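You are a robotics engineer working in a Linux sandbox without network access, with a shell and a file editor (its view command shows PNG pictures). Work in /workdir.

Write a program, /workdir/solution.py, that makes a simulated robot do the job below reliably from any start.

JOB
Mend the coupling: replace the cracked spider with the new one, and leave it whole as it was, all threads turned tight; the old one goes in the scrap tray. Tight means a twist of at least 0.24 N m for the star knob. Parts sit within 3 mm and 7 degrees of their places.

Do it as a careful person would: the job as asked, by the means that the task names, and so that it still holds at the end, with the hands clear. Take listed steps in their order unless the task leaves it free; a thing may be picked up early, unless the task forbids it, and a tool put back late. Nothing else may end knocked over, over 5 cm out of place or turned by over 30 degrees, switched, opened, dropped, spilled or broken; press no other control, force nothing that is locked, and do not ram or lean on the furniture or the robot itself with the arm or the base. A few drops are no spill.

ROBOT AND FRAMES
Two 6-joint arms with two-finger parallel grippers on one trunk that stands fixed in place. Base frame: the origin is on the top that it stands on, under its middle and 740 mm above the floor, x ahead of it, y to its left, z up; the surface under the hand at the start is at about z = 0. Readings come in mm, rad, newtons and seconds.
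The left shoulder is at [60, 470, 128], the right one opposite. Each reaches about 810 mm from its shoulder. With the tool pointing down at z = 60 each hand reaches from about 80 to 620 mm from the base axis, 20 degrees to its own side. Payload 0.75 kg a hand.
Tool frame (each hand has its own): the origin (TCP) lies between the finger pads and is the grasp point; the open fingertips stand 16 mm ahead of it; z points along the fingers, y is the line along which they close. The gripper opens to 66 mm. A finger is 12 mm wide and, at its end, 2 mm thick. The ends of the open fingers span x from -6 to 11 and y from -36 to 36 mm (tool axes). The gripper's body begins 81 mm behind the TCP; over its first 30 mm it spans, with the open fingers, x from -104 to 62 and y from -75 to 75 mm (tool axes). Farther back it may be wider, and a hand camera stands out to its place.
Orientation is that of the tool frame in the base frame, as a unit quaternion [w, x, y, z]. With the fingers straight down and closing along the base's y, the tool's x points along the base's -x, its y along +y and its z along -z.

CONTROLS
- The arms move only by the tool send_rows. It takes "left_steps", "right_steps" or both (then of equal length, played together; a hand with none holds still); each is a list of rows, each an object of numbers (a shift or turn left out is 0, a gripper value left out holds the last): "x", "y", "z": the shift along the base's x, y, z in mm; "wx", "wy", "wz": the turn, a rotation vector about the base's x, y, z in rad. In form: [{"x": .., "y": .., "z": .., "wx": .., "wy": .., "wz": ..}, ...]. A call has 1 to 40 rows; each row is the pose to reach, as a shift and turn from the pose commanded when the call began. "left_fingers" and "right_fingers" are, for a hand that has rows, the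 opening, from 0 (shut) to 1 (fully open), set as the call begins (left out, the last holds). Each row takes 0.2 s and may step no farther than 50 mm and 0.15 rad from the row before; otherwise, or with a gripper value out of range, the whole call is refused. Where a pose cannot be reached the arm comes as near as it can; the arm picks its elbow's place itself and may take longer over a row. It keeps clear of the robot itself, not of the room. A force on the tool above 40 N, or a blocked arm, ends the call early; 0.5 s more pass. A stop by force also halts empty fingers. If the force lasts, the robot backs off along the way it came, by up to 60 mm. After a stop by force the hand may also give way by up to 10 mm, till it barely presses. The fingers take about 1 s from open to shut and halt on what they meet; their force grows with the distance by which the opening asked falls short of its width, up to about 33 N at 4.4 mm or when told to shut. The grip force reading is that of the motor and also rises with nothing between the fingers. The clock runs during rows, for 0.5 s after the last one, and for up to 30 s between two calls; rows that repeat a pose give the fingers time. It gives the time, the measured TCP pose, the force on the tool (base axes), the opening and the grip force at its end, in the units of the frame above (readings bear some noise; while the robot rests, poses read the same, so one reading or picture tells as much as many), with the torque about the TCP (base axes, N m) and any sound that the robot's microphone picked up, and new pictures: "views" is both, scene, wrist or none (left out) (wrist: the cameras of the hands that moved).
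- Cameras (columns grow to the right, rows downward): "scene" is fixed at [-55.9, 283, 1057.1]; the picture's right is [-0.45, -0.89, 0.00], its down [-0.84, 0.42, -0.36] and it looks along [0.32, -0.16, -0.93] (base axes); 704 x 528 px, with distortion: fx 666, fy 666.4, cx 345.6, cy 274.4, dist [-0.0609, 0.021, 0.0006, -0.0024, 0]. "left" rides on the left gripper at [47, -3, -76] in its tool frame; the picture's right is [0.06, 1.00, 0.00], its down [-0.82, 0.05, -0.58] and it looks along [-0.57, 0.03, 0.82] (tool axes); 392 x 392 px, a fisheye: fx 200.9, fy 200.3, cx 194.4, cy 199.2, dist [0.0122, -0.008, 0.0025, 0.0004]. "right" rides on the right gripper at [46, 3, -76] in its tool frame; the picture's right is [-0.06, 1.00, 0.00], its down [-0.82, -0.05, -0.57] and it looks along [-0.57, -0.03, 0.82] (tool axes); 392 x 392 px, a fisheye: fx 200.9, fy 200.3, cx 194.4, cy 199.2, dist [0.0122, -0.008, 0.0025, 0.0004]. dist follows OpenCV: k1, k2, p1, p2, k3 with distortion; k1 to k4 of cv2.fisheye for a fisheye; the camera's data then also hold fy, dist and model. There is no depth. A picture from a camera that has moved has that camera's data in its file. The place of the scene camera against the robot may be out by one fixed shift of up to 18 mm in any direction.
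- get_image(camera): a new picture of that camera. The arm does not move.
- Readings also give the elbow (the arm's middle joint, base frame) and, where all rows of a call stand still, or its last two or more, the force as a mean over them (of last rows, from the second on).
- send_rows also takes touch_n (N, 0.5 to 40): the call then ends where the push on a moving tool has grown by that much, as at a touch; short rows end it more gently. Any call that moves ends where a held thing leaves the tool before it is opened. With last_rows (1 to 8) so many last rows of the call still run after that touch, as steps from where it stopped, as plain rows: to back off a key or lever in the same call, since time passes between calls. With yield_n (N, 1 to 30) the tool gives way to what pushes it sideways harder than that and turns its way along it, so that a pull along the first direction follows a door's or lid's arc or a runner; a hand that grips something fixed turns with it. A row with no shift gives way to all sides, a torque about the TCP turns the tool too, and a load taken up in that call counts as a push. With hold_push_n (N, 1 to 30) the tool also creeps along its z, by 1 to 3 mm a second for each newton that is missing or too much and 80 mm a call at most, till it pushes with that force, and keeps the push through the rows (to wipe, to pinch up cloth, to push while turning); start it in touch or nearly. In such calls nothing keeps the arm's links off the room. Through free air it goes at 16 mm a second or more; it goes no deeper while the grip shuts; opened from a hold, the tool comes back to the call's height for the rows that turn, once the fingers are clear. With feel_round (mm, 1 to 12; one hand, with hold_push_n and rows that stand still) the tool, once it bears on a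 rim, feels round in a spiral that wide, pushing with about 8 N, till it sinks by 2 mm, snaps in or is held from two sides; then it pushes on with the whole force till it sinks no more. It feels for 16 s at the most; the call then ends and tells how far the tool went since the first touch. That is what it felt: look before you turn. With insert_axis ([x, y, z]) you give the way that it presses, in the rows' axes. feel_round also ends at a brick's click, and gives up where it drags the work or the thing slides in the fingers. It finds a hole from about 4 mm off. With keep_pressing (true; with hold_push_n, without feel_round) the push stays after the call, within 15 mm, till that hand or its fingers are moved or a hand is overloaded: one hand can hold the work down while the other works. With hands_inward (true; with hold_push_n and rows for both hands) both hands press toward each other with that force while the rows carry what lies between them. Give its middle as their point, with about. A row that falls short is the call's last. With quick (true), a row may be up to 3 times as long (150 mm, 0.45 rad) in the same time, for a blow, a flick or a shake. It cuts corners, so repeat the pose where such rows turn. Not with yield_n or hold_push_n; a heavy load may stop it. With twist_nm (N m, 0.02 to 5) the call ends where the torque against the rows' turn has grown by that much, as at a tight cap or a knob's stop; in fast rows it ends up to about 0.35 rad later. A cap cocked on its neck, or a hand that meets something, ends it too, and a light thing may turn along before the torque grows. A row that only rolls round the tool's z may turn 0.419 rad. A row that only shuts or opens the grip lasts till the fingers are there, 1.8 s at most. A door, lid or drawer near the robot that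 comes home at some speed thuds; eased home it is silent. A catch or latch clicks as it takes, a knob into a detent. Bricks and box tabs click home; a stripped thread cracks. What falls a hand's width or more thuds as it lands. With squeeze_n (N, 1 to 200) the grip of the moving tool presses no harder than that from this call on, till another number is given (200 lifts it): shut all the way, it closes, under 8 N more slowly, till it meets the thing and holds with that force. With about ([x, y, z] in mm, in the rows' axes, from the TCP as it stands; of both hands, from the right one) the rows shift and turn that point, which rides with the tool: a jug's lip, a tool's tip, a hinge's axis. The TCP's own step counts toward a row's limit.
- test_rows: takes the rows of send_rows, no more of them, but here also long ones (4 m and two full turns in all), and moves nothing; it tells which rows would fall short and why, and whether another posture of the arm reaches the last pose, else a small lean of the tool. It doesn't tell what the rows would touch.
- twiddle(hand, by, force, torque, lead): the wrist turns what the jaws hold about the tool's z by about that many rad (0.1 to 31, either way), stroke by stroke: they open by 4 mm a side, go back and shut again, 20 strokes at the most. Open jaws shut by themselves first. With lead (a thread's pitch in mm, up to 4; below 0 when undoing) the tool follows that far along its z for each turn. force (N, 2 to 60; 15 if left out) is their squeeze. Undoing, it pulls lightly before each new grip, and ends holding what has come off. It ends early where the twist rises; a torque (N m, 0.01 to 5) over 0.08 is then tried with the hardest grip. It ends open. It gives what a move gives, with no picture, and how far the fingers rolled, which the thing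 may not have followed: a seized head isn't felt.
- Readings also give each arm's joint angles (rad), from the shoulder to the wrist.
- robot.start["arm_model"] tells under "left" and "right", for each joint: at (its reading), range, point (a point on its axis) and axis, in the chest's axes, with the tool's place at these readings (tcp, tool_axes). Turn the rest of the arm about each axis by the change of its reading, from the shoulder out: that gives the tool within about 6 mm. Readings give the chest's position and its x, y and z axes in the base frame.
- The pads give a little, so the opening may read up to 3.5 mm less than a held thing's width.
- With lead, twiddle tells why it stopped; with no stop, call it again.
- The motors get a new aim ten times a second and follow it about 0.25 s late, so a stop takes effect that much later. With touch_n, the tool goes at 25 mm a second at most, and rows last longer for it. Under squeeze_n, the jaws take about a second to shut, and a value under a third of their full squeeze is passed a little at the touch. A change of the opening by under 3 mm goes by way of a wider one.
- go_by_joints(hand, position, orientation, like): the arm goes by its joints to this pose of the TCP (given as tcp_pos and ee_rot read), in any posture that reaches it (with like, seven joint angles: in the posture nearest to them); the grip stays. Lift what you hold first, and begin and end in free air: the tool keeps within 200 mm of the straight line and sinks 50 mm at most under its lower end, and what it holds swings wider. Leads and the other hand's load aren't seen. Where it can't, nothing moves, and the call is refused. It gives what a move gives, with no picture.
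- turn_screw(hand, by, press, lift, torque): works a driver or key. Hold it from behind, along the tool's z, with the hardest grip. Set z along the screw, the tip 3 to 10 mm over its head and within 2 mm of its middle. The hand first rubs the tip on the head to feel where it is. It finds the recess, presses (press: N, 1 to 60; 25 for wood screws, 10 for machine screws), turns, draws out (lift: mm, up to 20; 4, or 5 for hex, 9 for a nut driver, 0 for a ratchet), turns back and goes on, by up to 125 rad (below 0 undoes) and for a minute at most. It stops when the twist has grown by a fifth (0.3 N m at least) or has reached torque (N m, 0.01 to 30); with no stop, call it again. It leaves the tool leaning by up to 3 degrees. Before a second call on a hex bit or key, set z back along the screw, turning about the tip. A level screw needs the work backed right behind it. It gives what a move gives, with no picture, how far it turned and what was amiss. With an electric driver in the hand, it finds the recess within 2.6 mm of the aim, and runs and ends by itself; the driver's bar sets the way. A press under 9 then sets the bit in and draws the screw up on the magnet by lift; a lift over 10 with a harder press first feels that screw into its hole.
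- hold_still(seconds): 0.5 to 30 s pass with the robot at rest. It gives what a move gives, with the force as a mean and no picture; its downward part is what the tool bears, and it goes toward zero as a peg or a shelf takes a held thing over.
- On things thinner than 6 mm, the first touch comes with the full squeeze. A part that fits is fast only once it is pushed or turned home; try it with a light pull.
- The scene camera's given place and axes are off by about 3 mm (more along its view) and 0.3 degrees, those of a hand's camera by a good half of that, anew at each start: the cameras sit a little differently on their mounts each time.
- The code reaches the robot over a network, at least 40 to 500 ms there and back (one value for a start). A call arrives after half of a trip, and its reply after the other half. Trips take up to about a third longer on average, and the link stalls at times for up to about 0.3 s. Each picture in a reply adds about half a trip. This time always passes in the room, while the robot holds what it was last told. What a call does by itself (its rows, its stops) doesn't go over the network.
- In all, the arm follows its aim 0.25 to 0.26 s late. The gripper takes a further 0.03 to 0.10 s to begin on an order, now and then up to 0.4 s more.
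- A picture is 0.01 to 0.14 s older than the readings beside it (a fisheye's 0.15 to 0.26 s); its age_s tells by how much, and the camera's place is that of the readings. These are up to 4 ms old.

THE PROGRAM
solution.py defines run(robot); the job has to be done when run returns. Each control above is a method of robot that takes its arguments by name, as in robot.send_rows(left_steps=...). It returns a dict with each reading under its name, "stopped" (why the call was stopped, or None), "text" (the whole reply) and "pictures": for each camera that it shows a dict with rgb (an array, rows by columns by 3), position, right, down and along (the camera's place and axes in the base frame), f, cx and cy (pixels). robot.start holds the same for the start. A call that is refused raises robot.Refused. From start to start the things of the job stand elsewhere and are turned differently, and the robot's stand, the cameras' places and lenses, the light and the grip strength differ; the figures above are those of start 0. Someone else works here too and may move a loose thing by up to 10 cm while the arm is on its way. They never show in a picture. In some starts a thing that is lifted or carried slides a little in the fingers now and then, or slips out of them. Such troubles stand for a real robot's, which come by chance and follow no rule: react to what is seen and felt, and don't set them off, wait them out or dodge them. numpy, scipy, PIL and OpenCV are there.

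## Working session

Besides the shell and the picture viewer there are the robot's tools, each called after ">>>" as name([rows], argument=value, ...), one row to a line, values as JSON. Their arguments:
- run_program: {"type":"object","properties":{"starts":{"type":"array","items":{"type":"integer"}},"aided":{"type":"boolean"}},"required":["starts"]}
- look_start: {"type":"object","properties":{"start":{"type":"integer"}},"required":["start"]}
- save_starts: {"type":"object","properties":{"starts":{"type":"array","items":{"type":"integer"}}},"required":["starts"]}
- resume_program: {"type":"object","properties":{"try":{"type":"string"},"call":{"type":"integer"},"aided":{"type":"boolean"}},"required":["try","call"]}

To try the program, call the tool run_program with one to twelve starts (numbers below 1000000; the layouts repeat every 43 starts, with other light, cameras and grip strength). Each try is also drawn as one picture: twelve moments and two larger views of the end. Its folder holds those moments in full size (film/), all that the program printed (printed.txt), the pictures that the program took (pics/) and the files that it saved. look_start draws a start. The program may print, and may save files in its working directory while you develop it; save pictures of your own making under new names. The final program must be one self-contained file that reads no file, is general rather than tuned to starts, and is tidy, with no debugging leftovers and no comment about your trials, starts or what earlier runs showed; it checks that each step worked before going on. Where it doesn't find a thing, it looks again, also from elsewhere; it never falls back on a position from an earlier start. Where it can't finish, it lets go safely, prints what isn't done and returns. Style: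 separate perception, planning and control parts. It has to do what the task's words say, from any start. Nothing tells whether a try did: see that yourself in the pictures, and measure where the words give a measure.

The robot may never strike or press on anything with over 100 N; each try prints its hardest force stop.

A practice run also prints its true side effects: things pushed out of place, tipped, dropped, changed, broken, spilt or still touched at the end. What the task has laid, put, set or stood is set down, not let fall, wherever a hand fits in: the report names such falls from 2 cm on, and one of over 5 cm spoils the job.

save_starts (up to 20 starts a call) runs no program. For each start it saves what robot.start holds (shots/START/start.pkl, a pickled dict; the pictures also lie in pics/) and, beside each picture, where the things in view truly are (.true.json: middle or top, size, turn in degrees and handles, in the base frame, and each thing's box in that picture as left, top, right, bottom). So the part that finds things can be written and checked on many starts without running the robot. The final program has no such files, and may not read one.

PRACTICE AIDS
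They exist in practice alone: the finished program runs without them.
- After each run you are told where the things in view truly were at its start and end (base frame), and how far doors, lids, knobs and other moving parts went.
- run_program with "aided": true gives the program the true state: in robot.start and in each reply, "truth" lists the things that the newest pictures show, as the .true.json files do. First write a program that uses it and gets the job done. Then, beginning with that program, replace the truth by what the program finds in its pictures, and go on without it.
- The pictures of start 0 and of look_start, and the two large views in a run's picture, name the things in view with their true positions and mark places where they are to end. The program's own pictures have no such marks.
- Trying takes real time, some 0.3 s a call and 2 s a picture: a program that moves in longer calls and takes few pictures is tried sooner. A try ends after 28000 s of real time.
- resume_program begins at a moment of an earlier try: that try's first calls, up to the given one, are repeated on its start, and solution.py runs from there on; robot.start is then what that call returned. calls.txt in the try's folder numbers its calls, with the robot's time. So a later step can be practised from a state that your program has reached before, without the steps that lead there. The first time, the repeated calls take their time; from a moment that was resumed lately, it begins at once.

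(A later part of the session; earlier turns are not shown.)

```bash
cd /workdir && grep -v -E "settle|register|  sink|match|route" runs/011_start21/trace.txt | cut -c1-330 | sed -n '201,300p' | grep -v "104.0, -185"; sed -n '/^\[214\]/,/^\[222\]/p' runs/011_start21/trace.txt | cut -c1-400
```

```text
[442] stroke 6 [253.74  24.84 165.18] 0.05 [ 0.6 -0.6  5.9] -2.71 None
[443]    TRUTH star knob [245.0, 25.0, 148.0] -163.0 0 [137.0, 158.0]
[446] clasp left star knob 31.2 [-0.5  2.7  2.5]
[447] send_rows {'twist_nm': 0.15} clock: 980.6 | stops so far: 1, the hardest at 40 N | stopped in row 11 (left hand): the torque grew by the amount asked; the commanded pose is now the measured one
[447] stroke 7 [253.67  24.48 162.24] -0.22 [-2.1  5.6 -1.4] 1.37 stopped in row 11 (left hand): the torque grew by the amount asked; the commanded pose is now the measured one
[448]    TRUTH star knob [245.0, 25.0, 147.0] 133.0 0 [137.0, 158.0]
[449] tight -0.01 1.38 31.2
[450] tight 0.13 1.38 31.2
[451] tight 0.19 1.38 31.2
[452] tight 0.18 1.36 31.2
[453] tight 0.26 1.35 31.2
[454] tight 0.28 1.34 31.2
[455] tight 0.25 1.32 31.2
[456] tight 0.33 1.31 31.2
[457] tight 0.31 1.29 31.2
[458] tight 0.3 1.28 31.2
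[459] tight 0.35 1.26 31.2
[460] tight 0.34 1.25 31.2
[461]    TRUTH star knob [245.0, 25.0, 147.0] 125.0 0 [137.0, 158.0]
[465]    TRUTH star knob [245.0, 25.0, 147.0] 125.0 0 [137.0, 158.0]
[465] fetch right star knob 0.03 inf
[472] at grip [-0.27 -0.03 -1.35] [-0.02 -0.1  -0.53]
[473] clasp right star knob 30.7 [ 0.2 -1.7  3.5]
[474] lifted [0.85 2.89 4.07] [-1.4  1.4 -6.8]
[475] grip right star knob 67 69 0.96 [-0.58 -0.18 26.03] [-0.18  1.06] 0.52 30.7
[477] grip right star knob 55 60 0.75 [-0.57 -0.2  26.04] [-0.02  0.01] 0.53 30.7
[483] grip right star knob 56 62 0.77 [-0.59 -0.24 26.05] [-0.02  0.04] 0.51 30.7
[483] over seat [ 0.16  0.2  -0.87] [-0.08 -0.14 -0.04]
[489] offered right star knob 5.95
[490]    TRUTH star knob [245.0, 25.0, 147.0] 125.0 0 [137.0, 158.0]
[490]    TRUTH star knob [245.0, -125.0, 155.0] 152.0 0 [144.0, 166.0]
[491] stroke 0 [ 254.01 -126.46  167.43] 0.02 [-5.3 -9.7  8.2] 2.83 None
[492]    TRUTH star knob [245.0, 25.0, 147.0] 125.0 0 [137.0, 158.0]
[492]    TRUTH star knob [245.0, -125.0, 154.0] -158.0 0 [143.0, 164.0]
[495] clasp right star knob 30.7 [-0.7 -4.1  3.1]
[496] stroke 1 [ 253.73 -125.64  168.34] 0.04 [-1.9 -3.3 -0.2] 2.83 None
[497]    TRUTH star knob [245.0, 25.0, 147.0] 125.0 0 [137.0, 158.0]
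[497]    TRUTH star knob [245.0, -125.0, 153.0] -95.0 0 [142.0, 163.0]
[501] clasp right star knob 31.1 [ 0.3 -0.8  5.5]
[502] stroke 2 [ 253.9  -127.05  166.63] 0.06 [-2.6 -6.4 -3.3] 2.83 None
[503]    TRUTH star knob [245.0, 25.0, 147.0] 125.0 0 [137.0, 158.0]
[503]    TRUTH star knob [245.0, -125.0, 152.0] -35.0 0 [141.0, 162.0]
[506] clasp right star knob 31.0 [-0.6 -2.2  5.6]
[507] stroke 3 [ 253.63 -125.04  167.42] 0.04 [-1.3 -3.  -0.2] 2.84 None
[508]    TRUTH star knob [245.0, 25.0, 147.0] 125.0 0 [137.0, 158.0]
[508]    TRUTH star knob [245.0, -125.0, 151.0] 28.0 0 [140.0, 161.0]
[511] clasp right star knob 31.7 [ 0.7 -1.6  5.2]
[512] stroke 4 [ 253.82 -126.25  165.31] 0.03 [-1.5 -4.  -0.7] 2.83 None
[513]    TRUTH star knob [245.0, 25.0, 147.0] 125.0 0 [137.0, 158.0]
[513]    TRUTH star knob [245.0, -125.0, 150.0] 88.0 0 [139.0, 160.0]
[516] clasp right star knob 31.4 [ 0.3 -1.4  6.4]
[518] stroke 5 [ 253.92 -126.35  165.92] 0.07 [-2.3 -5.9  1. ] 2.83 None
[519]    TRUTH star knob [245.0, 25.0, 147.0] 125.0 0 [137.0, 158.0]
[519]    TRUTH star knob [245.0, -125.0, 149.0] 147.0 0 [138.0, 159.0]
[522] clasp right star knob 31.3 [-0.1 -2.8  1.5]
[524] stroke 6 [ 253.91 -126.46  163.19] 0.05 [-0.5 -3.9 -0.8] 2.83 None
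[525]    TRUTH star knob [245.0, 25.0, 147.0] 125.0 0 [137.0, 158.0]
[525]    TRUTH star knob [245.0, -125.0, 148.0] -154.0 0 [137.0, 158.0]
[529] clasp right star knob 31.6 [-0.3 -4.1  2.9]
[530] send_rows {'twist_nm': 0.15} clock: 1161.9 | stops so far: 1, the hardest at 40 N | stopped in row 11 (right hand): the torque grew by the amount asked; the commanded pose is now the measured one
[530] stroke 7 [ 252.59 -126.89  162.53] -0.22 [-2.6 -1.7 -2.6] -1.18 stopped in row 11 (right hand): the torque grew by the amount asked; the commanded pose is now the measured one
[531]    TRUTH star knob [245.0, 25.0, 147.0] 125.0 0 [137.0, 158.0]
[531]    TRUTH star knob [245.0, -125.0, 147.0] 138.0 0 [137.0, 158.0]
[532] tight 0.01 -1.19 31.3
[533] tight 0.13 -1.19 31.3
[534] tight 0.2 -1.19 31.3
[535] tight 0.26 -1.18 31.3
[536] tight 0.28 -1.16 31.3
[537] tight 0.27 -1.15 31.3
[538] tight 0.31 -1.14 31.3
[539] tight 0.3 -1.12 31.3
[540] tight 0.31 -1.11 31.3
[541] tight 0.37 -1.09 31.3
[542] tight 0.36 -1.08 31.3
[543] tight 0.39 -1.07 31.3
[544]    TRUTH star knob [245.0, 25.0, 147.0] 125.0 0 [137.0, 158.0]
[544]    TRUTH star knob [245.0, -125.0, 147.0] 131.0 0 [137.0, 158.0]
[548]    TRUTH star knob [245.0, 25.0, 147.0] 125.0 0 [137.0, 158.0]
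[548]    TRUTH star knob [245.0, -125.0, 147.0] 130.0 0 [137.0, 158.0]
[214] register 0 0.0 3.3 [-0. -0.  0.  0.  0.  0.]
[214] grip cracked spider 131 138 0.67 [ 0.27 -0.07 19.51] [ 0.94 -0.06] -179.75 54.4
[215] settle [-1.18  3.12  3.41] [ 0.51  0.18 -0.11] [0. 0. 0. 0. 0. 0.]
[216] settle [-0.14 -0.2   0.7 ] [-0.14  0.03 -0.11] [ 0.61 -3.76 -7.54  0.91  3.76  1.53]
[217]   sink [  -4.45 -196.21   21.27] [-0.36 -0.8  -1.73] [ 0.  -1.1  1.9]
[218]   sink [  -4.15 -196.41   18.65] [-0.05 -1.   -0.85] [-0.2  0.5  4.4]
[219]   sink [  -4.14 -196.41   18.14] [-0.05 -1.    2.14] [ 1.1 -5.2 20. ]
[220] send_rows {} clock: 498.6 | stops so far: 1, the hardest at 40 N | stopped in row 3 (right hand): the force on the tool passed its limit at 40 N (the readings are from after the stop); the commanded pose is now the measured one
[220]   sink [  -4.14 -196.21   18.14] [0. 0. 0.] [ 0.2 -2.8  2.3]
[224] register 11 1.0 3.29 [ 0.32 -1.99 -1.26 -0.27 -0.01 -0.09]
[224] match cracked spider 96 0.93 [  -6.06 -192.51   -2.28] -89.61 0.6
[224] route [  -5.74 -190.1    70.75] [253.16 -50.7  152.  ] 18 165.0 0.0
[226] register 367 0.8 0.68 [ 0.03 -0.01  0.19  0.01  0.01 -0.  ]
[226] jaws [(88, 0.94, np.float64(0.4)), (70, 0.76, np.float64(8.7)), (63, 0.67, np.float64(26.2)), (60, 0.6, np.float64(45.3)), (59, 0.61, np.float64(60.9)), (60, 0.61, np.float64(78.4)), (61, 0.64, np.float64(95.2)), (71, 0.76, np.float64(106.6))]
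[226] jaw 0.37 0.94
[226] fetch new spider inf 0.09
[226] route [249.8  -49.79 156.07] [ 230. -440.  290.] 22 290.0 0.0
[227] route [228.57 439.88 289.05] [285.58 214.08  63.77] 18 289.05 0.0
[229] register 64 0.94 2.61 [-0.16 -1.65  0.58 -0.2  -0.03  0.37]
[229] match new spider 130 0.94 [284.98 210.58  -0.7 ] -3.7 0.78
[230] settle [-0.77 -2.81  2.42] [-0.69  0.02  0.15] [0. 0. 0. 0. 0. 0.]
[231] settle [-0.5  -0.43  0.67] [-0.28 -0.22 -0.08] [ 1.96 -4.3  -2.16  7.65 -1.01 -0.61]
[232] register 57 0.8 2.24 [-0.74 -0.21  0.15 -0.09 -0.04  0.13]
[232] match new spider 173 0.92 [285.14 210.2   -0.48] -3.62 1.56
[233] settle [-0.37  0.06  0.43] [0.1  0.   0.01] [ 1.96 -4.3  -2.16  7.65 -1.01 -0.61]
[234] register 51 0.73 2.31 [-0.67 -0.13  0.27 -0.14 -0.06  0.18]
[234] match new spider 157 0.91 [285.14 209.95  -0.87] -3.62 1.6
[234] at grip [-0.15 -0.26  0.24] [ 0.02 -0.02  0.1 ]
[235] clasp new spider 54.2 [-3.   3.   3.2]
[236] lifted [ 0.22 -0.42  1.67] [-0.1  0.3 -6.2]
[237] register 48 0.7 2.23 [-0.27 -0.5   0.27 -0.02 -0.01  0.04]
[237] grip new spider 162 173 0.85 [-0.96  0.21 19.33] [ 2.2  -1.11] -59.91 54.2
[237] spot new spider 2.54 [122.  84.] 52.725594 110.98
[237] route [285.42 210.29  40.65] [121.73  84.03  64.35] 24 103.78 0.0
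[239] register 26 1.0 2.44 [-0.18  0.05 -0.11  0.04  0.   -0.07]
[239] grip new spider 171 169 0.84 [-0.72  0.18 19.37] [ 2.1  -1.06] -59.99 54.2
[240] settle [-1.92 -2.23  1.32] [-0.63  0.32 -0.03] [0. 0. 0. 0. 0. 0.]
[241] settle [-0.21 -0.39  1.02] [0.03 0.17 0.17] [ 1.65 -2.02 -0.87  6.9  -5.32 -2.65]
[242]   sink [122.01  85.04  21.62] [ 0.11  0.89 -1.26] [ 1.4 -2.6  4.1]
[243]   sink [122.36  84.96  19.19] [ 0.46  0.81 -0.2 ] [0.2 2.5 6.8]
[244]   sink [121.87  84.66  18.38] [-0.04  0.51  2.5 ] [-0.6  4.8 16.2]
[248] register 24 1.0 2.46 [-0.28 -0.07 -0.16 -0.01  0.01  0.03]
[248] match new spider 164 0.93 [122.57  83.18  -0.17] 89.11 1.06
[248] fetch new spider 0.68 0.63
[248] route [120.79  84.43  62.32] [230. 440. 290.] 26 290.0 0.0
[249] route [ 228.89 -437.7   290.72] [122.43  83.14  64.83] 30 290.72 0.0
[251] register 27 1.0 2.87 [-0.61 -0.14 -0.57  0.11  0.02 -0.18]
[251] match new spider 101 0.94 [124.35  87.11  -2.07] 89.18 1.23
[252] settle [ 0.11 -0.73  3.52] [ 0.29  0.81 -0.08] [0. 0. 0. 0. 0. 0.]
[253] settle [1.11 0.13 1.19] [-0.16  0.22  0.29] [-4.4  -8.2   5.89 11.75 -0.77 -5.25]
[254] register 14 1.0 2.93 [-0.76 -0.26 -1.21  0.01  0.02 -0.06]
[254] match new spider 130 0.95 [124.47  87.35  -1.82] 89.2 1.5
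[255] settle [ 1.1  -0.02  0.73] [0.15 0.42 0.07] [-4.4  -8.2   5.89 11.75 -0.77 -5.25]
[256] settle [-1.05 -1.01 -0.4 ] [-0.2  -0.14  0.21] [ -8.12  -9.98   7.27  17.93  -1.95 -11.22]
[257] settle [-1.94  0.71  2.01] [ 0.03 -0.08  0.32] [ -6.   -11.42  11.11  15.75  -1.78 -11.54]
[258] settle [ 0.86 -1.03 -0.71] [-0.2  -0.13 -0.16] [ -2.77 -11.5    5.81  14.68   3.13 -12.62]
[259] register 0 0.0 2.97 [-0.57 -0.24 -1.11 -0.02  0.01 -0.02]
[259] match new spider 138 0.93 [124.27  87.27  -1.82] 89.4 1.46
[259] at grip [ 0.68 -1.06 -0.41] [-0.23 -0.04 -0.02]
[260] settle [ 0.71 -0.26 -1.5 ] [ 0.    0.03 -0.31] [ -3.39 -12.05   8.79  12.53   3.3  -10.6 ]
[261] settle [ 0.3   0.15 -0.8 ] [-0.14  0.11  0.05] [ -4.6  -11.54  11.91  13.    -0.29  -7.49]
[262] register 8 1.0 2.96 [-0.57 -0.24 -1.11 -0.03  0.01 -0.01]
[262] match new spider 141 0.93 [124.09  87.16  -1.58] 89.19 1.24
[262] at grip [ 0.24  0.27 -0.36] [-0.07  0.22 -0.16]
[263] clasp new spider 54.7 [1.4 9.3 7.8]
[264] lifted [-1.15 -1.08 -2.22] [-0.5  3.1 -5. ]
[265] register 15 1.0 2.93 [-0.77 -0.27 -1.23 -0.02  0.02 -0.02]
[265] grip new spider 152 162 0.8 [-1.19 -0.31 20.24] [2.27 0.26] -60.14 54.7
[265]    TRUTH new spider [114.0, 84.0, 26.0] 30.0 0 [18.0, 34.0]
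[265] route [122.84  85.96  36.55] [252.94 -51.09 131.27] 16 131.27 0.0
[267] register 319 0.85 0.65 [ 0.    0.03 -0.07 -0.    0.02  0.01]
[267] grip new spider 148 149 0.74 [-1.21 -0.16 20.2 ] [2.28 0.21] -60.11 54.4
[268] settle [ 0.59 -1.91  1.13] [-0.09 -0.21  0.05] [0. 0. 0. 0. 0. 0.]
[269] settle [-0.29 -0.99  0.64] [-0.09 -0.05 -0.03] [-0.84 -4.89  4.75 -3.3   0.11 -0.85]
[270] settle [0.84 0.19 2.24] [ 0.16 -0.14  0.05] [-0.57 -7.51  7.23 -4.44  1.09  0.04]
[271] settle [-1.89 -0.66 -2.39] [-0.25  0.11 -0.03] [-1.36 -9.45  4.13 -5.41  3.34 -1.34]
[272] settle [ 1.04 -0.01 -0.47] [ 0.    0.19 -0.12] [ 1.11 -9.   10.06 -5.2   0.84  1.63]
[273] register 317 0.86 0.58 [ 0.14  0.03  0.13 -0.02  0.03  0.04]
[273] grip new spider 156 157 0.78 [-1.19 -0.11 20.16] [2.26 0.18] -60.08 54.4
[273] over seat [ 0.99  0.09 -0.39] [-0.01  0.18 -0.15]
[274] settle [ 0.17 -0.2  -0.3 ] [ 0.19  0.   -0.02] [-1.6  -6.88  7.95 -2.72  1.82 -0.03]
[275] register 310 0.84 0.53 [ 0.18 -0.03 -0.12 -0.   -0.    0.01]
[275] grip new spider 160 158 0.8 [-1.17 -0.1  20.12] [2.24 0.17] -60.0 54.4
[275] over seat [ 0.05 -0.08  0.04] [ 0.1  -0.01  0.01]
[276]   sink [252.86 -51.81 109.69] [-0.26 -0.72 -0.21] [1.  2.3 2.2]
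[277]   sink [252.77 -52.01 107.06] [-0.35 -0.93  0.41] [0.  0.4 3.5]
[278]   sink [252.98 -51.82 106.66] [-0.14 -0.73  3.25] [-0.4 -1.6  9.9]
[279]   sink [252.92 -50.64 101.09] [-0.2   0.45  0.94] [0.8 2.2 4.7]
[280]   sink [252.84 -50.65  98.47] [-0.28  0.44  1.57] [0.8 2.  4.1]
[281]   sink [252.94 -50.55  95.54] [-0.17  0.54  1.89] [1.5 2.  3.7]
[282]   sink [253.05 -50.55  93.62] [-0.06  0.53  3.22] [ 0.8  3.1 10.2]
[283]   sink [253.15 -50.46  93.12] [0.04 0.63 5.97] [ 1.8  2.9 13.1]
[283] offered new spider -2.03
[284]    TRUTH new spider [245.0, -50.0, 83.0] 90.0 0 [75.0, 91.0]
[288] register 388 0.86 0.58 [-0.14  0.1   0.1   0.02  0.01 -0.04]
[288] match new spider 124 0.92 [253.65 -49.68  73.42] 149.84 0.6
[288]    TRUTH new spider [245.0, -50.0, 83.0] 90.0 0 [75.0, 91.0]
[288] fetch upper hub 0.58 inf
[288] route [254.02 -48.41 135.46] [ 391.74 -154.31   82.96] 18 234.08 0.0
[290] register 52 0.8 2.23 [-0.08  0.98  1.2   0.01  0.04 -0.07]
[290] match upper hub 77 0.67 [ 391.85 -154.75    0.07] 152.08 0.58
[291] settle [ 3.   -1.79  0.01] [ 0.78  0.65 -0.04] [0. 0. 0. 0. 0. 0.]
[292] settle [-0.6  -0.11  1.3 ] [0.28 0.19 0.07] [-12.16   1.28  -2.21  15.44  -0.5  -17.79]
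[293] register 35 0.62 2.3 [-0.52  0.99  0.81 -0.01  0.03  0.03]
[293] match upper hub 106 0.69 [ 391.96 -154.34    0.44] 156.63 0.72
[294] settle [-1.8   0.65  1.3 ] [ 0.26  0.21 -0.05] [-12.16   1.28  -2.21  15.44  -0.5  -17.79]
[295] settle [ 0.98 -0.49  0.99] [-0.1   0.17  0.2 ] [-11.14  -2.53   0.31  20.6    0.25 -18.34]
[296] settle [-2.33 -1.24 -1.12] [-0.07 -0.19 -0.17] [-13.3   -1.31  -4.71  21.47   6.68 -23.69]
[297] settle [1.41 0.99 0.68] [ 0.08 -0.1   0.31] [-10.79  -6.66   7.69  18.5   -1.46 -17.41]
[298] register 35 0.8 2.33 [-1.14  0.58  0.67 -0.03  0.03  0.05]
[298] match upper hub 107 0.58 [ 392.07 -154.19   -0.22] 158.36 0.64
[298] at grip [1.71 1.17 0.32] [0.09 0.02 1.97]
[299] settle [ 0.01 -0.43 -1.58] [ 0.    0.15 -0.08] [-11.21  -4.48   1.98  18.25   0.26 -22.03]
[300] register 33 0.82 2.33 [-1.24  0.59  0.46 -0.03  0.03  0.1 ]
[300] match upper hub 112 0.61 [ 392.35 -154.04   -0.2 ] 153.61 0.91
[300] at grip [ 0.44 -0.27 -1.36] [ 0.01  0.24 -4.94]
[301] clasp upper hub 51.2 [-2.2 -1.9  4.9]
[302] lifted [0.71 2.16 0.03] [ 1.7  2.1 -7.6]
[303] register 43 0.73 2.28 [-0.73  0.79  1.19 -0.03  0.05 -0.02]
[303] grip upper hub 87 89 0.59 [-0.38 -0.56 38.45] [-1.27  0.32] -174.9 51.2
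[303]    TRUTH upper hub [384.0, -149.0, 57.0] 156.0 0 [20.0, 94.0]
[303] route [ 392.78 -151.73   58.4 ] [252.92 -51.96 151.43] 18 232.9 0.0
[305] register 246 0.84 0.69 [ 0.02  0.21  0.08 -0.05  0.03 -0.02]
[305] grip upper hub 72 80 0.54 [-0.11 -0.45 38.52] [-1.44  0.23] -174.9 51.2
[306] settle [-0.25 -1.28  1.79] [-0.13 -0.38 -0.04] [0. 0. 0. 0. 0. 0.]
[307] settle [-0.71 -0.06  2.72] [ 0.51 -0.05 -0.03] [ 1.96 -4.73  2.43 -5.79  1.83  3.57]
[308] settle [ 0.47 -1.08 -0.51] [-0.05  0.02  0.13] [  2.08 -11.76   6.    -3.5   -1.55   3.7 ]
[309] settle [-0.51  0.23  0.1 ] [-0.06  0.18  0.13] [  0.55 -13.11   9.46  -3.44  -2.81   0.34]
[310] settle [ 1.18 -0.31 -1.95] [-0.22 -0.3  -0.04] [  0.65 -11.93   7.35  -1.36  -0.1   -1.81]
[311] register 278 0.89 0.7 [ 0.04  0.   -0.01 -0.04 -0.    0.02]
[311] grip upper hub 84 89 0.65 [ 0.12 -0.32 38.54] [-1.61  0.13] -174.91 51.2
[311] over seat [ 1.2  -0.17 -1.71] [-0.2  -0.36 -0.12]
[312] settle [0.19 0.46 2.04] [-0.12  0.02 -0.04] [ 0.74 -9.66  9.11 -6.53 -3.08 -0.22]
[313] settle [-0.5  -0.02 -1.07] [ 0.13  0.27 -0.12] [ 0.96 -8.29  1.44 -6.98  4.8   0.63]
[314] settle [ 0.28 -1.15 -0.19] [-0.03 -0.22 -0.21] [-0.06 -8.42  4.57 -2.74  1.69  0.42]
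[315] settle [-0.51  0.28  0.32] [ 0.05 -0.14  0.04] [  0.05 -11.46   9.76  -5.95  -1.3    4.04]
[316] settle [-0.11  0.37  0.84] [0.05 0.18 0.21] [  1.75 -12.5   10.5   -7.56  -2.47   5.47]
[317] register 279 0.88 0.61 [-0.13  0.23  0.04 -0.05  0.01 -0.04]
[317] grip upper hub 94 95 0.69 [ 0.32 -0.3  38.53] [-1.78  0.09] -174.91 51.2
< truncated lines 219-275 >
...-0.12] [  3.2  -10.03   8.79  -6.36   1.4   -1.34]
[360] settle [-0.59  0.07 -0.06] [-0.05  0.05 -0.12] [ -1.12 -10.43   6.03  -2.09   2.07  -4.22]
[361] settle [ 0.1  -0.64  0.04] [-0.13  0.14  0.04] [ -0.29 -10.24   5.89  -1.71   2.95  -1.7 ]
[362] settle [-0.8   0.68 -0.17] [ 0.11 -0.11  0.04] [ -1.35 -10.1    5.56  -0.66   5.52  -3.4 ]
[363] settle [ 1.21 -0.26  0.64] [0.12 0.05 0.04] [  0.74 -10.66   6.88  -1.45   2.77  -1.74]
[364] register 93 0.86 0.87 [ 0.04  0.43 -0.55 -0.01  0.04  0.02]
[364] grip bridge 231 234 0.9 [-0.57  0.02 17.77] [-0.13 -0.14] 179.96 35.2
[364] over seat [ 1.29 -0.37  0.96] [0.06 0.07 0.06]
[365]   sink [252.04 -50.74 169.8 ] [-1.09  0.57  0.48] [0.4 2.4 2. ]
[366]   sink [252.55 -50.55 166.46] [-0.58  0.76  0.6 ] [1.2 3.  2.7]
[367]   sink [252.66 -50.76 163.23] [-0.47  0.55  0.82] [0.2 2.6 1.4]
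[368]   sink [252.87 -50.86 160.61] [-0.27  0.45  1.65] [0.9 1.4 1.7]
[369]   sink [252.57 -50.97 157.28] [-0.56  0.35  1.77] [-0.3  1.   1.8]
[370]   sink [252.68 -51.17 153.04] [-0.45  0.14  0.99] [0.6 0.5 1.8]
[371]   sink [252.59 -51.08 150.82] [-0.54  0.23  2.23] [0.3 0.6 2.4]
[372]   sink [252.9  -50.89 146.58] [-0.23  0.42  1.45] [0.6 0.3 1.7]
[373]   sink [252.71 -51.09 143.45] [-0.43  0.22  1.76] [1.8 0.7 1.7]
[374]   sink [252.71 -51.09 143.15] [-0.43  0.22  4.92] [ 1.1  2.2 11.7]
[374] offered bridge 0.37
[375]    TRUTH bearing bridge [245.0, -50.0, 131.0] -90.0 0 [125.0, 137.0]
[379] register 192 0.84 0.94 [ 0.06  0.08  0.13 -0.04  0.07  0.02]
[379] match bridge 206 0.92 [253.4  -49.98 125.55] -90.74 0.29
[379]    TRUTH bearing bridge [245.0, -49.0, 131.0] -90.0 0 [125.0, 137.0]
[379] fetch left star knob 0.01 inf
[379] route [252.63 -49.35 187.73] [ 230. -440.  290.] 22 290.0 0.0
[380] route [228.98 439.29 288.09] [150.76 184.65  69.02] 19 288.09 0.0
[382] register 106 0.74 2.08 [ 0.71  0.23 -0.05  0.09 -0.08 -0.33]
[382] match left star knob 72 0.78 [150.8  184.76   0.48] -60.01 0.16
[383] settle [-1.04 -2.81  1.75] [-0.58  0.19  0.15] [0. 0. 0. 0. 0. 0.]
[384] settle [-1.06 -0.78  1.45] [-0.48  0.13 -0.09] [ 1.56 -1.57 -4.    5.67 -1.59  0.19]
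[385] register 78 0.67 1.98 [ 0.43 -0.12  0.19  0.06 -0.01 -0.15]
[385] match left star knob 90 0.81 [150.68 184.22  -0.01] -60.15 0.31
[386] settle [-0.51 -0.07  0.39] [-0.16  0.23  0.17] [ 1.56 -1.57 -4.    5.67 -1.59  0.19]
[387] register 53 0.47 1.95 [ 0.95  0.14 -0.11  0.06  0.01 -0.17]
[387] match left star knob 105 0.81 [150.73 183.78  -0.43] -59.41 0.64
[387] at grip [-0.33 -0.78  0.15] [-0.2   0.21  0.96]
[388] clasp left star knob 30.6 [-0.3  1.3  2.8]
[389] lifted [-0.05 -1.25  1.52] [ 0.2  0.5 -6.9]
[390] register 53 0.66 1.86 [ 0.11 -0.18 -0.25 -0.06 -0.01 -0.05]
[390] grip left star knob 38 59 0.8 [-1.1   0.06 23.94] [-2.17 -0.23] 0.17 30.4
[390] route [151.06 183.61  44.84] [253.99  23.19 196.94] 22 196.94 0.0
[392] register 124 0.94 1.73 [ 0.43  0.14 -0.1   0.04  0.11  0.01]
[392] grip left star knob 62 72 0.96 [-1.61  0.39 23.8 ] [ 0.26 -0.07] 0.74 30.4
[393] settle [-0.48 -1.04  3.48] [-0.67  0.14 -0.04] [0. 0. 0. 0. 0. 0.]
[394] settle [-0.09  0.37  2.74] [-0.42  0.06 -0.11] [-0.79 -3.85 -3.14  5.24 -1.07 -1.31]
[395] settle [-0.49 -0.81 -0.38] [-0.09 -0.11  0.06] [-2.06 -9.37 -1.56  8.16 -2.51 -4.03]
[396] settle [-1.32  1.06 -0.63] [0.16 0.13 0.06] [-0.42 -8.77 -1.42  7.12 -4.76 -1.43]
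[397] settle [ 1.32 -0.31 -0.81] [-0.02 -0.19 -0.02] [  0.63 -11.29   4.22   7.95  -5.01   0.46]
[398] register 122 0.98 1.41 [ 0.13  0.32 -0.42 -0.01  0.02  0.  ]
[398] grip left star knob 72 75 0.96 [-1.64  0.4  23.79] [ 0.28 -0.05] 0.71 30.4
[398] over seat [ 1.38 -0.41 -0.38] [-0.1  -0.12 -0.02]
[399] settle [-0.23 -0.23 -0.33] [ 0.12 -0.01 -0.06] [-0.26 -9.87  4.21  5.64 -7.75 -0.6 ]
[400] register 120 0.93 1.27 [ 0.07  0.19 -0.4  -0.04  0.05 -0.  ]
[400] grip left star knob 74 74 0.97 [-1.65  0.41 23.8 ] [ 0.29 -0.03] 0.69 30.4
[400] over seat [-0.46 -0.14  0.39] [-0.05  0.17 -0.09]
[401]   sink [254.76  22.46 176.9 ] [ 0.48 -0.26  1.35] [ 0.6 -0.9  2.7]
[402]   sink [254.17  22.85 172.3 ] [-0.12  0.13 -0.  ] [ 1.  -4.2  3.9]
[403]   sink [253.79  22.84 168.21] [-0.5   0.11 -0.85] [ 0.9 -2.9  4.6]
[404]   sink [253.58  23.43 167.39] [-0.71  0.71  1.59] [ 2.8 -6.9 12.3]
[405]   sink [253.59  23.44 167.38] [-0.7   0.71  4.83] [ 0.8 -2.7 13.4]
[405] offered left star knob 6.58
[406]    TRUTH star knob [245.0, 25.0, 155.0] 144.0 0 [144.0, 166.0]
[406]    TRUTH star knob [104.0, -185.0, 11.0] 31.0 0 [0.0, 21.0]
[407] stroke 0 [254.87  23.46 166.32] 0.0 [ 0.1 -2.7 12.2] -2.71 None
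[408]    TRUTH star knob [245.0, 25.0, 154.0] -166.0 0 [143.0, 164.0]
[408]    TRUTH star knob [104.0, -185.0, 11.0] 31.0 0 [0.0, 21.0]
[410] settle [-1.04  0.15 -0.11] [ 0.2   0.07 -0.17] [-0.26 -9.87  4.21  5.64 -7.75 -0.6 ]
[411] settle [ 0.09 -0.57  0.83] [-0.19  0.19  0.33] [ 1.28 -9.26  3.48  5.55 -4.74 -1.62]
[412] clasp left star knob 30.4 [-0.5 -0.8  7.1]
[413] stroke 1 [253.82  24.56 167.14] 0.03 [-0.3  2.4  0.7] -2.7 None
[414]    TRUTH star knob [245.0, 25.0, 153.0] -105.0 0 [142.0, 163.0]
[414]    TRUTH star knob [104.0, -185.0, 11.0] 31.0 0 [0.0, 21.0]
[416] settle [ 0.78 -0.45  0.29] [-0.2   0.19 -0.1 ] [ 1.28 -9.26  3.48  5.55 -4.74 -1.62]
[417] clasp left star knob 30.6 [ 1.1 -3.2  6.3]
[418] stroke 2 [254.13  24.95 166.76] 0.07 [ 1.2 -2.3  3.4] -2.71 None
[419]    TRUTH star knob [245.0, 25.0, 152.0] -44.0 0 [141.0, 162.0]
[419]    TRUTH star knob [104.0, -185.0, 11.0] 31.0 0 [0.0, 21.0]
[421] settle [-1.04 -0.34  0.99] [-0.04  0.02  0.03] [ 1.28 -9.26  3.48  5.55 -4.74 -1.62]
[422] settle [-0.13 -0.17 -0.76] [-0.11  0.27 -0.06] [ 2.91 -9.85  1.77  5.95 -2.78  0.27]
[423] clasp left star knob 31.1 [ 0.2 -0.6  4.2]
[424] stroke 3 [254.14  24.36 165.53] 0.03 [-0.4  1.4  0.6] -2.71 None
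[425]    TRUTH star knob [245.0, 25.0, 151.0] 17.0 0 [140.0, 161.0]
[425]    TRUTH star knob [104.0, -185.0, 11.0] 31.0 0 [0.0, 21.0]
[427] settle [ 1.17  0.04 -0.09] [-0.23  0.04  0.09] [ 2.91 -9.85  1.77  5.95 -2.78  0.27]
[428] settle [ 0.27 -0.74 -1.92] [0.13 0.16 0.  ] [  0.41 -10.76   3.45   7.62  -6.39  -0.8 ]
[429] clasp left star knob 31.2 [0.  1.5 5.4]
[430] stroke 4 [253.52  24.83 166.79] 0.08 [ 1.5 -5.7 10.1] -2.71 None
[431]    TRUTH star knob [245.0, 25.0, 150.0] 76.0 0 [139.0, 160.0]
[431]    TRUTH star knob [104.0, -185.0, 11.0] 31.0 0 [0.0, 21.0]
[433] settle [ 0.15  0.04 -0.07] [ 0.07  0.25 -0.02] [  0.41 -10.76   3.45   7.62  -6.39  -0.8 ]
[434] clasp left star knob 31.1 [ 0.5 -2.8  6.8]
[436] stroke 5 [254.34  24.46 163.92] 0.05 [-1.   3.1  1.6] -2.72 None
[437]    TRUTH star knob [245.0, 25.0, 149.0] 137.0 0 [138.0, 159.0]
[437]    TRUTH star knob [104.0, -185.0, 11.0] 31.0 0 [0.0, 21.0]
[439] settle [ 0.47 -0.34 -2.42] [0.22 0.06 0.26] [  0.41 -10.76   3.45   7.62  -6.39  -0.8 ]
[440] clasp left star knob 30.8 [0.5 1.2 3.7]
[442] stroke 6 [253.74  24.84 165.18] 0.05 [ 0.6 -0.6  5.9] -2.71 None
[443]    TRUTH star knob [245.0, 25.0, 148.0] -163.0 0 [137.0, 158.0]
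[443]    TRUTH star knob [104.0, -185.0, 11.0] 31.0 0 [0.0, 21.0]
[445] settle [-0.05 -0.42 -0.34] [0.12 0.   0.24] [  0.41 -10.76   3.45   7.62  -6.39  -0.8 ]
[446] clasp left star knob 31.2 [-0.5  2.7  2.5]
[447] send_rows {'twist_nm': 0.15} clock: 980.6 | stops so far: 1, the hardest at 40 N | stopped in row 11 (left hand): the torque grew by the amount asked; the commanded pose is now the measured one
[447] stroke 7 [253.67  24.48 162.24] -0.22 [-2.1  5.6 -1.4] 1.37 stopped in row 11 (left hand): the torque grew by the amount asked; the commanded pose is now the measured one
[448]    TRUTH star knob [245.0, 25.0, 147.0] 133.0 0 [137.0, 158.0]
[448]    TRUTH star knob [104.0, -185.0, 11.0] 31.0 0 [0.0, 21.0]
[449] tight -0.01 1.38 31.2
[450] tight 0.13 1.38 31.2
[451] tight 0.19 1.38 31.2
[452] tight 0.18 1.36 31.2
[453] tight 0.26 1.35 31.2
[454] tight 0.28 1.34 31.2
[455] tight 0.25 1.32 31.2
[456] tight 0.33 1.31 31.2
[457] tight 0.31 1.29 31.2
[458] tight 0.3 1.28 31.2
[459] tight 0.35 1.26 31.2
[460] tight 0.34 1.25 31.2
[461]    TRUTH star knob [245.0, 25.0, 147.0] 125.0 0 [137.0, 158.0]
[461]    TRUTH star knob [104.0, -185.0, 11.0] 31.0 0 [0.0, 21.0]
[465] register 115 0.85 2.11 [ 1.45 -0.27 -0.43 -0.07  0.08 -0.48]
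[465]    TRUTH star knob [245.0, 25.0, 147.0] 125.0 0 [137.0, 158.0]
[465]    TRUTH star knob [104.0, -185.0, 11.0] 31.0 0 [0.0, 21.0]
[465] fetch right star knob 0.03 inf
[465] route [254.63  23.01 209.26] [230. 440. 290.] 23 290.0 0.0
[466] route [ 230.55 -436.46  291.73] [ 108.46 -182.37   70.38] 20 291.73 0.0
[468] register 77 0.97 2.53 [-1.2  -1.33 -0.33 -0.27  0.09 -0.03]
[468] match right star knob 82 0.94 [ 108.12 -184.93    0.66] 89.78 0.54
[469] settle [-0.02 -1.41 -1.29] [-0.27 -0.19 -0.3 ] [0. 0. 0. 0. 0. 0.]
[470] register 29 0.71 1.56 [ 0.14 -0.06  0.27  0.09  0.   -0.01]
[470] match right star knob 99 0.89 [ 108.13 -184.74   -0.46] 90.14 0.85
[471] settle [-0.22 -0.39 -0.35] [-0.01 -0.09 -0.39] [0. 0. 0. 0. 0. 0.]
[472] register 28 0.76 1.69 [ 0.62 -0.03  0.53  0.1   0.   -0.04]
[472] match right star knob 120 0.94 [ 108.09 -184.53   -1.56] 90.09 0.77
[472] at grip [-0.27 -0.03 -1.35] [-0.02 -0.1  -0.53]
[473] clasp right star knob 30.7 [ 0.2 -1.7  3.5]
[474] lifted [0.85 2.89 4.07] [-1.4  1.4 -6.8]
[475] register 27 0.96 1.54 [-0.04  0.09  0.22 -0.02  0.04 -0.1 ]
[475] grip right star knob 67 69 0.96 [-0.58 -0.18 26.03] [-0.18  1.06] 0.52 30.7
[475] route [ 108.28 -181.36   48.25] [ 252.87 -125.56  199.03] 25 199.03 0.0
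[477] register 106 0.85 1.75 [ 0.01 -0.12 -0.7  -0.12 -0.07 -0.07]
[477] grip right star knob 55 60 0.75 [-0.57 -0.2  26.04] [-0.02  0.01] 0.53 30.7
[478] settle [-1.03 -2.83 -1.03] [ 0.96 -0.48 -0.26] [0. 0. 0. 0. 0. 0.]
[479] settle [-0.27 -0.31  1.11] [ 0.38 -0.04  0.23] [ -0.94 -17.35  25.71   0.22 -23.26   2.84]
[480] settle [ 0.25  0.49 -0.6 ] [-0.01  0.1   0.12] [ -1.76 -22.03  28.93   2.23 -26.73  -1.35]
[481] settle [ 0.52 -0.63  1.21] [ 0.16 -0.09 -0.36] [ -2.35 -19.86  27.67   3.43 -26.88  -3.7 ]
[482] settle [ 0.14  0.18 -1.21] [-0.09 -0.04  0.08] [ -3.8  -22.75  28.23   3.27 -27.06  -0.16]
[483] register 107 0.91 1.37 [ 0.21  0.15 -0.77 -0.01  0.   -0.06]
[483] grip right star knob 56 62 0.77 [-0.59 -0.24 26.05] [-0.02  0.04] 0.51 30.7
[483] over seat [ 0.16  0.2  -0.87] [-0.08 -0.14 -0.04]
[484]   sink [ 252.54 -126.28  178.49] [-0.37 -0.7   0.69] [1.6 1.7 3.2]
[485]   sink [ 253.44 -126.19  176.07] [ 0.53 -0.61  1.52] [0.8 0.3 5.2]
[486]   sink [ 253.34 -126.6   172.94] [ 0.43 -1.02  1.64] [ 0.5 -0.4  2.8]
[487]   sink [ 253.93 -127.32  169.12] [ 1.02 -1.73  1.07] [ 1.1 -1.8  4.8]
[488]   sink [ 253.93 -127.32  169.11] [ 1.02 -1.74  4.31] [ 1.2  1.1 13.3]
[489]   sink [ 253.92 -127.42  169.01] [ 1.01 -1.84  7.46] [-0.7 -3.1 17.2]
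[489] offered right star knob 5.95
[490]    TRUTH star knob [245.0, 25.0, 147.0] 125.0 0 [137.0, 158.0]
[490]    TRUTH star knob [245.0, -125.0, 155.0] 152.0 0 [144.0, 166.0]
[491] stroke 0 [ 254.01 -126.46  167.43] 0.02 [-5.3 -9.7  8.2] 2.83 None
[492]    TRUTH star knob [245.0, 25.0, 147.0] 125.0 0 [137.0, 158.0]
[492]    TRUTH star knob [245.0, -125.0, 154.0] -158.0 0 [143.0, 164.0]
[494] settle [-0.78 -0.57 -1.23] [-0.25  0.04  0.1 ] [ -3.8  -22.75  28.23   3.27 -27.06  -0.16]
[495] clasp right star knob 30.7 [-0.7 -4.1  3.1]
[496] stroke 1 [ 253.73 -125.64  168.34] 0.04 [-1.9 -3.3 -0.2] 2.83 None
[497]    TRUTH star knob [245.0, 25.0, 147.0] 125.0 0 [137.0, 158.0]
[497]    TRUTH star knob [245.0, -125.0, 153.0] -95.0 0 [142.0, 163.0]
[499] settle [ 0.74 -1.61 -0.42] [ 0.11 -0.02  0.22] [ -3.8  -22.75  28.23   3.27 -27.06  -0.16]
[500] settle [-0.44  1.44  0.39] [-0.25  0.04 -0.22] [ -6.91 -26.36  34.16   3.79 -30.91  -6.43]
[501] clasp right star knob 31.1 [ 0.3 -0.8  5.5]
[502] stroke 2 [ 253.9  -127.05  166.63] 0.06 [-2.6 -6.4 -3.3] 2.83 None
[503]    TRUTH star knob [245.0, 25.0, 147.0] 125.0 0 [137.0, 158.0]
[503]    TRUTH star knob [245.0, -125.0, 152.0] -35.0 0 [141.0, 162.0]
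[505] settle [-0.86 -0.37 -1.52] [ 0.01 -0.15 -0.01] [ -4.17 -21.5   26.66   2.61 -24.82  -0.45]
[506] clasp right star knob 31.0 [-0.6 -2.2  5.6]
[507] stroke 3 [ 253.63 -125.04  167.42] 0.04 [-1.3 -3.  -0.2] 2.84 None
[508]    TRUTH star knob [245.0, 25.0, 147.0] 125.0 0 [137.0, 158.0]
[508]    TRUTH star knob [245.0, -125.0, 151.0] 28.0 0 [140.0, 161.0]
[510] settle [-0.85 -0.16 -0.91] [ 0.22 -0.    0.11] [ -4.17 -21.5   26.66   2.61 -24.82  -0.45]
[511] clasp right star knob 31.7 [ 0.7 -1.6  5.2]
[512] stroke 4 [ 253.82 -126.25  165.31] 0.03 [-1.5 -4.  -0.7] 2.83 None
[513]    TRUTH star knob [245.0, 25.0, 147.0] 125.0 0 [137.0, 158.0]
[513]    TRUTH star knob [245.0, -125.0, 150.0] 88.0 0 [139.0, 160.0]
[515] settle [-0.74  0.64 -2.01] [-0.1  -0.17  0.34] [ -4.17 -21.5   26.66   2.61 -24.82  -0.45]
[516] clasp right star knob 31.4 [ 0.3 -1.4  6.4]
[518] stroke 5 [ 253.92 -126.35  165.92] 0.07 [-2.3 -5.9  1. ] 2.83 None
[519]    TRUTH star knob [245.0, 25.0, 147.0] 125.0 0 [137.0, 158.0]
[519]    TRUTH star knob [245.0, -125.0, 149.0] 147.0 0 [138.0, 159.0]
[521] settle [-0.45 -0.46  0.12] [0.34 0.01 0.11] [ -4.17 -21.5   26.66   2.61 -24.82  -0.45]
[522] clasp right star knob 31.3 [-0.1 -2.8  1.5]
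[524] stroke 6 [ 253.91 -126.46  163.19] 0.05 [-0.5 -3.9 -0.8] 2.83 None
[525]    TRUTH star knob [245.0, 25.0, 147.0] 125.0 0 [137.0, 158.0]
[525]    TRUTH star knob [245.0, -125.0, 148.0] -154.0 0 [137.0, 158.0]
[527] settle [-1.55  0.76 -0.48] [-0.12 -0.06  0.  ] [ -4.17 -21.5   26.66   2.61 -24.82  -0.45]
[528] settle [-0.66 -0.56 -0.17] [-0.23 -0.08  0.  ] [  0.09 -20.7   26.89   1.1  -24.73   4.07]
[529] clasp right star knob 31.6 [-0.3 -4.1  2.9]
[530] send_rows {'twist_nm': 0.15} clock: 1161.9 | stops so far: 1, the hardest at 40 N | stopped in row 11 (right hand): the torque grew by the amount asked; the commanded pose is now the measured one
[530] stroke 7 [ 252.59 -126.89  162.53] -0.22 [-2.6 -1.7 -2.6] -1.18 stopped in row 11 (right hand): the torque grew by the amount asked; the commanded pose is now the measured one
[531]    TRUTH star knob [245.0, 25.0, 147.0] 125.0 0 [137.0, 158.0]
[531]    TRUTH star knob [245.0, -125.0, 147.0] 138.0 0 [137.0, 158.0]
[532] tight 0.01 -1.19 31.3
[533] tight 0.13 -1.19 31.3
[534] tight 0.2 -1.19 31.3
[535] tight 0.26 -1.18 31.3
[536] tight 0.28 -1.16 31.3
[537] tight 0.27 -1.15 31.3
[538] tight 0.31 -1.14 31.3
[539] tight 0.3 -1.12 31.3
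[540] tight 0.31 -1.11 31.3
[541] tight 0.37 -1.09 31.3
[542] tight 0.36 -1.08 31.3
[543] tight 0.39 -1.07 31.3
[544]    TRUTH star knob [245.0, 25.0, 147.0] 125.0 0 [137.0, 158.0]
[544]    TRUTH star knob [245.0, -125.0, 147.0] 131.0 0 [137.0, 158.0]
[548] register 127 0.93 1.53 [ 0.02 -0.2   1.55  0.06  0.03  0.  ]
[548]    TRUTH star knob [245.0, 25.0, 147.0] 125.0 0 [137.0, 158.0]
[548]    TRUTH star knob [245.0, -125.0, 147.0] 130.0 0 [137.0, 158.0]
[548] route [233.77 438.36 297.63] [230. 440. 290.] 2 297.63 0.0
[549] route [ 251.92 -127.06  209.18] [ 230. -440.  290.] 20 290.0 0.0
```

```bash
cd /workdir && grep -E "upper hub|Mishap" runs/011_start0/trace.txt | cut -c1-200 | tail; ls runs/011_start0 runs/011_start0/pics | tail -12; cat runs/011_start21/printed.txt | tail -5; cat crop.py mont.py; python3 - <<'E'
import pickle
f=open('/workdir/runs/011_start21/log.pkl','rb'); s=pickle.load(f)
for t in s['truth']: print(t)
E
```

```text
[169] match upper hub 67 0.81 [250.84  56.18  78.44] -93.92 0.89
[172] match upper hub 86 0.72 [251.09  56.06  78.14] -91.66 0.6
[174] match upper hub 67 0.46 [251.45  56.34  77.92] -91.98 0.48
    raise Mishap(f"the {part.name} is not where it was")
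<run_path>.Mishap: the upper hub is not where it was
192_left.json
192_left.png
195_left.json
195_left.png
203_left.json
203_left.png
205_left.json
205_left.png
209_left.json
209_left.png
211_left.json
211_left.png
import sys,cv2,numpy as np
from mont import mont
# usage: crop.py out cols scale size dir name:cx:cy ...
out,cols,sc,size,d=sys.argv[1],int(sys.argv[2]),float(sys.argv[3]),int(sys.argv[4]),sys.argv[5]
ims=[];labs=[]
for a in sys.argv[6:]:
    n,cx,cy=a.split(':'); im=cv2.imread(f'{d}/{n}.png'); im=cv2.copyMakeBorder(im,size,size,size,size,cv2.BORDER_CONSTANT)
    x,y=int(cx)+size-size//2,int(cy)+size-size//2
    ims.append(cv2.resize(im[y:y+size,x:x+size],None,fx=sc,fy=sc,interpolation=cv2.INTER_CUBIC)); labs.append(n)
cv2.imwrite(out,mont(ims,cols,labs))
import sys,cv2,numpy as np
def mont(ims,cols,labels=None):
    h=max(i.shape[0] for i in ims); w=max(i.shape[1] for i in ims)
    rows=(len(ims)+cols-1)//cols
    M=np.zeros((rows*h,cols*w,3),np.uint8)
    for k,i in enumerate(ims):
        i=i.copy()
        if labels is not None: cv2.putText(i,str(labels[k]),(4,16),0,0.55,(0,255,255),2)
        M[k//cols*h:k//cols*h+i.shape[0],k%cols*w:k%cols*w+i.shape[1]]=i
    return M
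if __name__=='__main__':
    out,cols,sc=sys.argv[1],int(sys.argv[2]),float(sys.argv[3])
    fs=sys.argv[4:]
    ims=[cv2.resize(cv2.imread(f),None,fx=sc,fy=sc,interpolation=cv2.INTER_CUBIC if sc>1 else cv2.INTER_AREA) for f in fs]
    cv2.imwrite(out,mont(ims,cols,[f.split('/')[-1][:-4] if 'shots' not in f else f.split('/')[1] for f in fs]))
{'name': 'new spider', 'centre': [275.0, 211.0, 8.0], 'size': [53.0, 56.0, 16.0], 'yaw': -63.0, 'tilt': 0, 'foot_top_z': [0.0, 16.0]}
{'name': 'upper hub', 'centre': [245.0, -50.0, 114.0], 'size': [52.0, 52.0, 74.0], 'yaw': -90.0, 'tilt': 0, 'foot_top_z': [77.0, 151.0]}
{'name': 'bearing bridge', 'centre': [245.0, -50.0, 131.0], 'size': [186.0, 36.0, 12.0], 'yaw': -90.0, 'tilt': 0, 'foot_top_z': [125.0, 137.0]}
{'name': 'star knob', 'centre': [245.0, 25.0, 148.0], 'size': [36.0, 32.0, 21.0], 'yaw': -90.0, 'tilt': 0, 'foot_top_z': [137.0, 158.0]}
{'name': 'star knob', 'centre': [245.0, -125.0, 148.0], 'size': [36.0, 32.0, 21.0], 'yaw': -90.0, 'tilt': 0, 'foot_top_z': [137.0, 158.0]}
{'name': 'cracked spider', 'centre': [245.0, -50.0, 83.0], 'size': [53.0, 56.0, 16.0], 'yaw': -90.0, 'tilt': 0, 'foot_top_z': [75.0, 91.0]}
{'name': 'scrap tray', 'top': [345.0, -300.0, 4.0], 'size': [124.0, 94.0], 'yaw': -94.0}
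{'name': 'scrap tray', 'centre': [345.0, -300.0, 15.0], 'size': [130.0, 100.0, 30.0], 'yaw': -94.0, 'tilt': 0, 'foot_top_z': [0.0, 30.0]}
{'name': 'leaflet', 'centre': [518.0, 121.0, 133.0], 'size': [420.0, 193.0, 265.0], 'yaw': -82.0, 'tilt': 0, 'foot_top_z': [0.0, 265.0]}
{'name': 'inner plate', 'centre': [305.0, -500.0, 16.0], 'size': [91.0, 28.0, 4.0], 'yaw': -89.0, 'tilt': 0, 'foot_top_z': [14.0, 18.0]}
{'name': 'inner plate', 'centre': [365.0, -500.0, 16.0], 'size': [91.0, 28.0, 4.0], 'yaw': -92.0, 'tilt': 0, 'foot_top_z': [14.0, 18.0]}
{'name': 'plate rest', 'centre': [365.0, -500.0, 7.0], 'size': [60.0, 160.0, 14.0], 'yaw': -90.0, 'tilt': 0, 'foot_top_z': [0.0, 14.0]}
{'name': 'inner plate', 'centre': [425.0, -500.0, 16.0], 'size': [91.0, 28.0, 4.0], 'yaw': -89.0, 'tilt': 0, 'foot_top_z': [14.0, 18.0]}
```

```bash
cd /workdir && python3 mont.py v/a.png 2 1.0 start0/pics/000_scene.png shots/21/pics/000_scene.png 2>&1 | tail -1; ls shots/21 shots/21/pics
```

```text
shots/21:
pics
start.pkl

shots/21/pics:
000_left.json
000_left.png
000_left.true.json
000_right.json
000_right.png
000_right.true.json
000_scene.json
000_scene.png
000_scene.true.json
```

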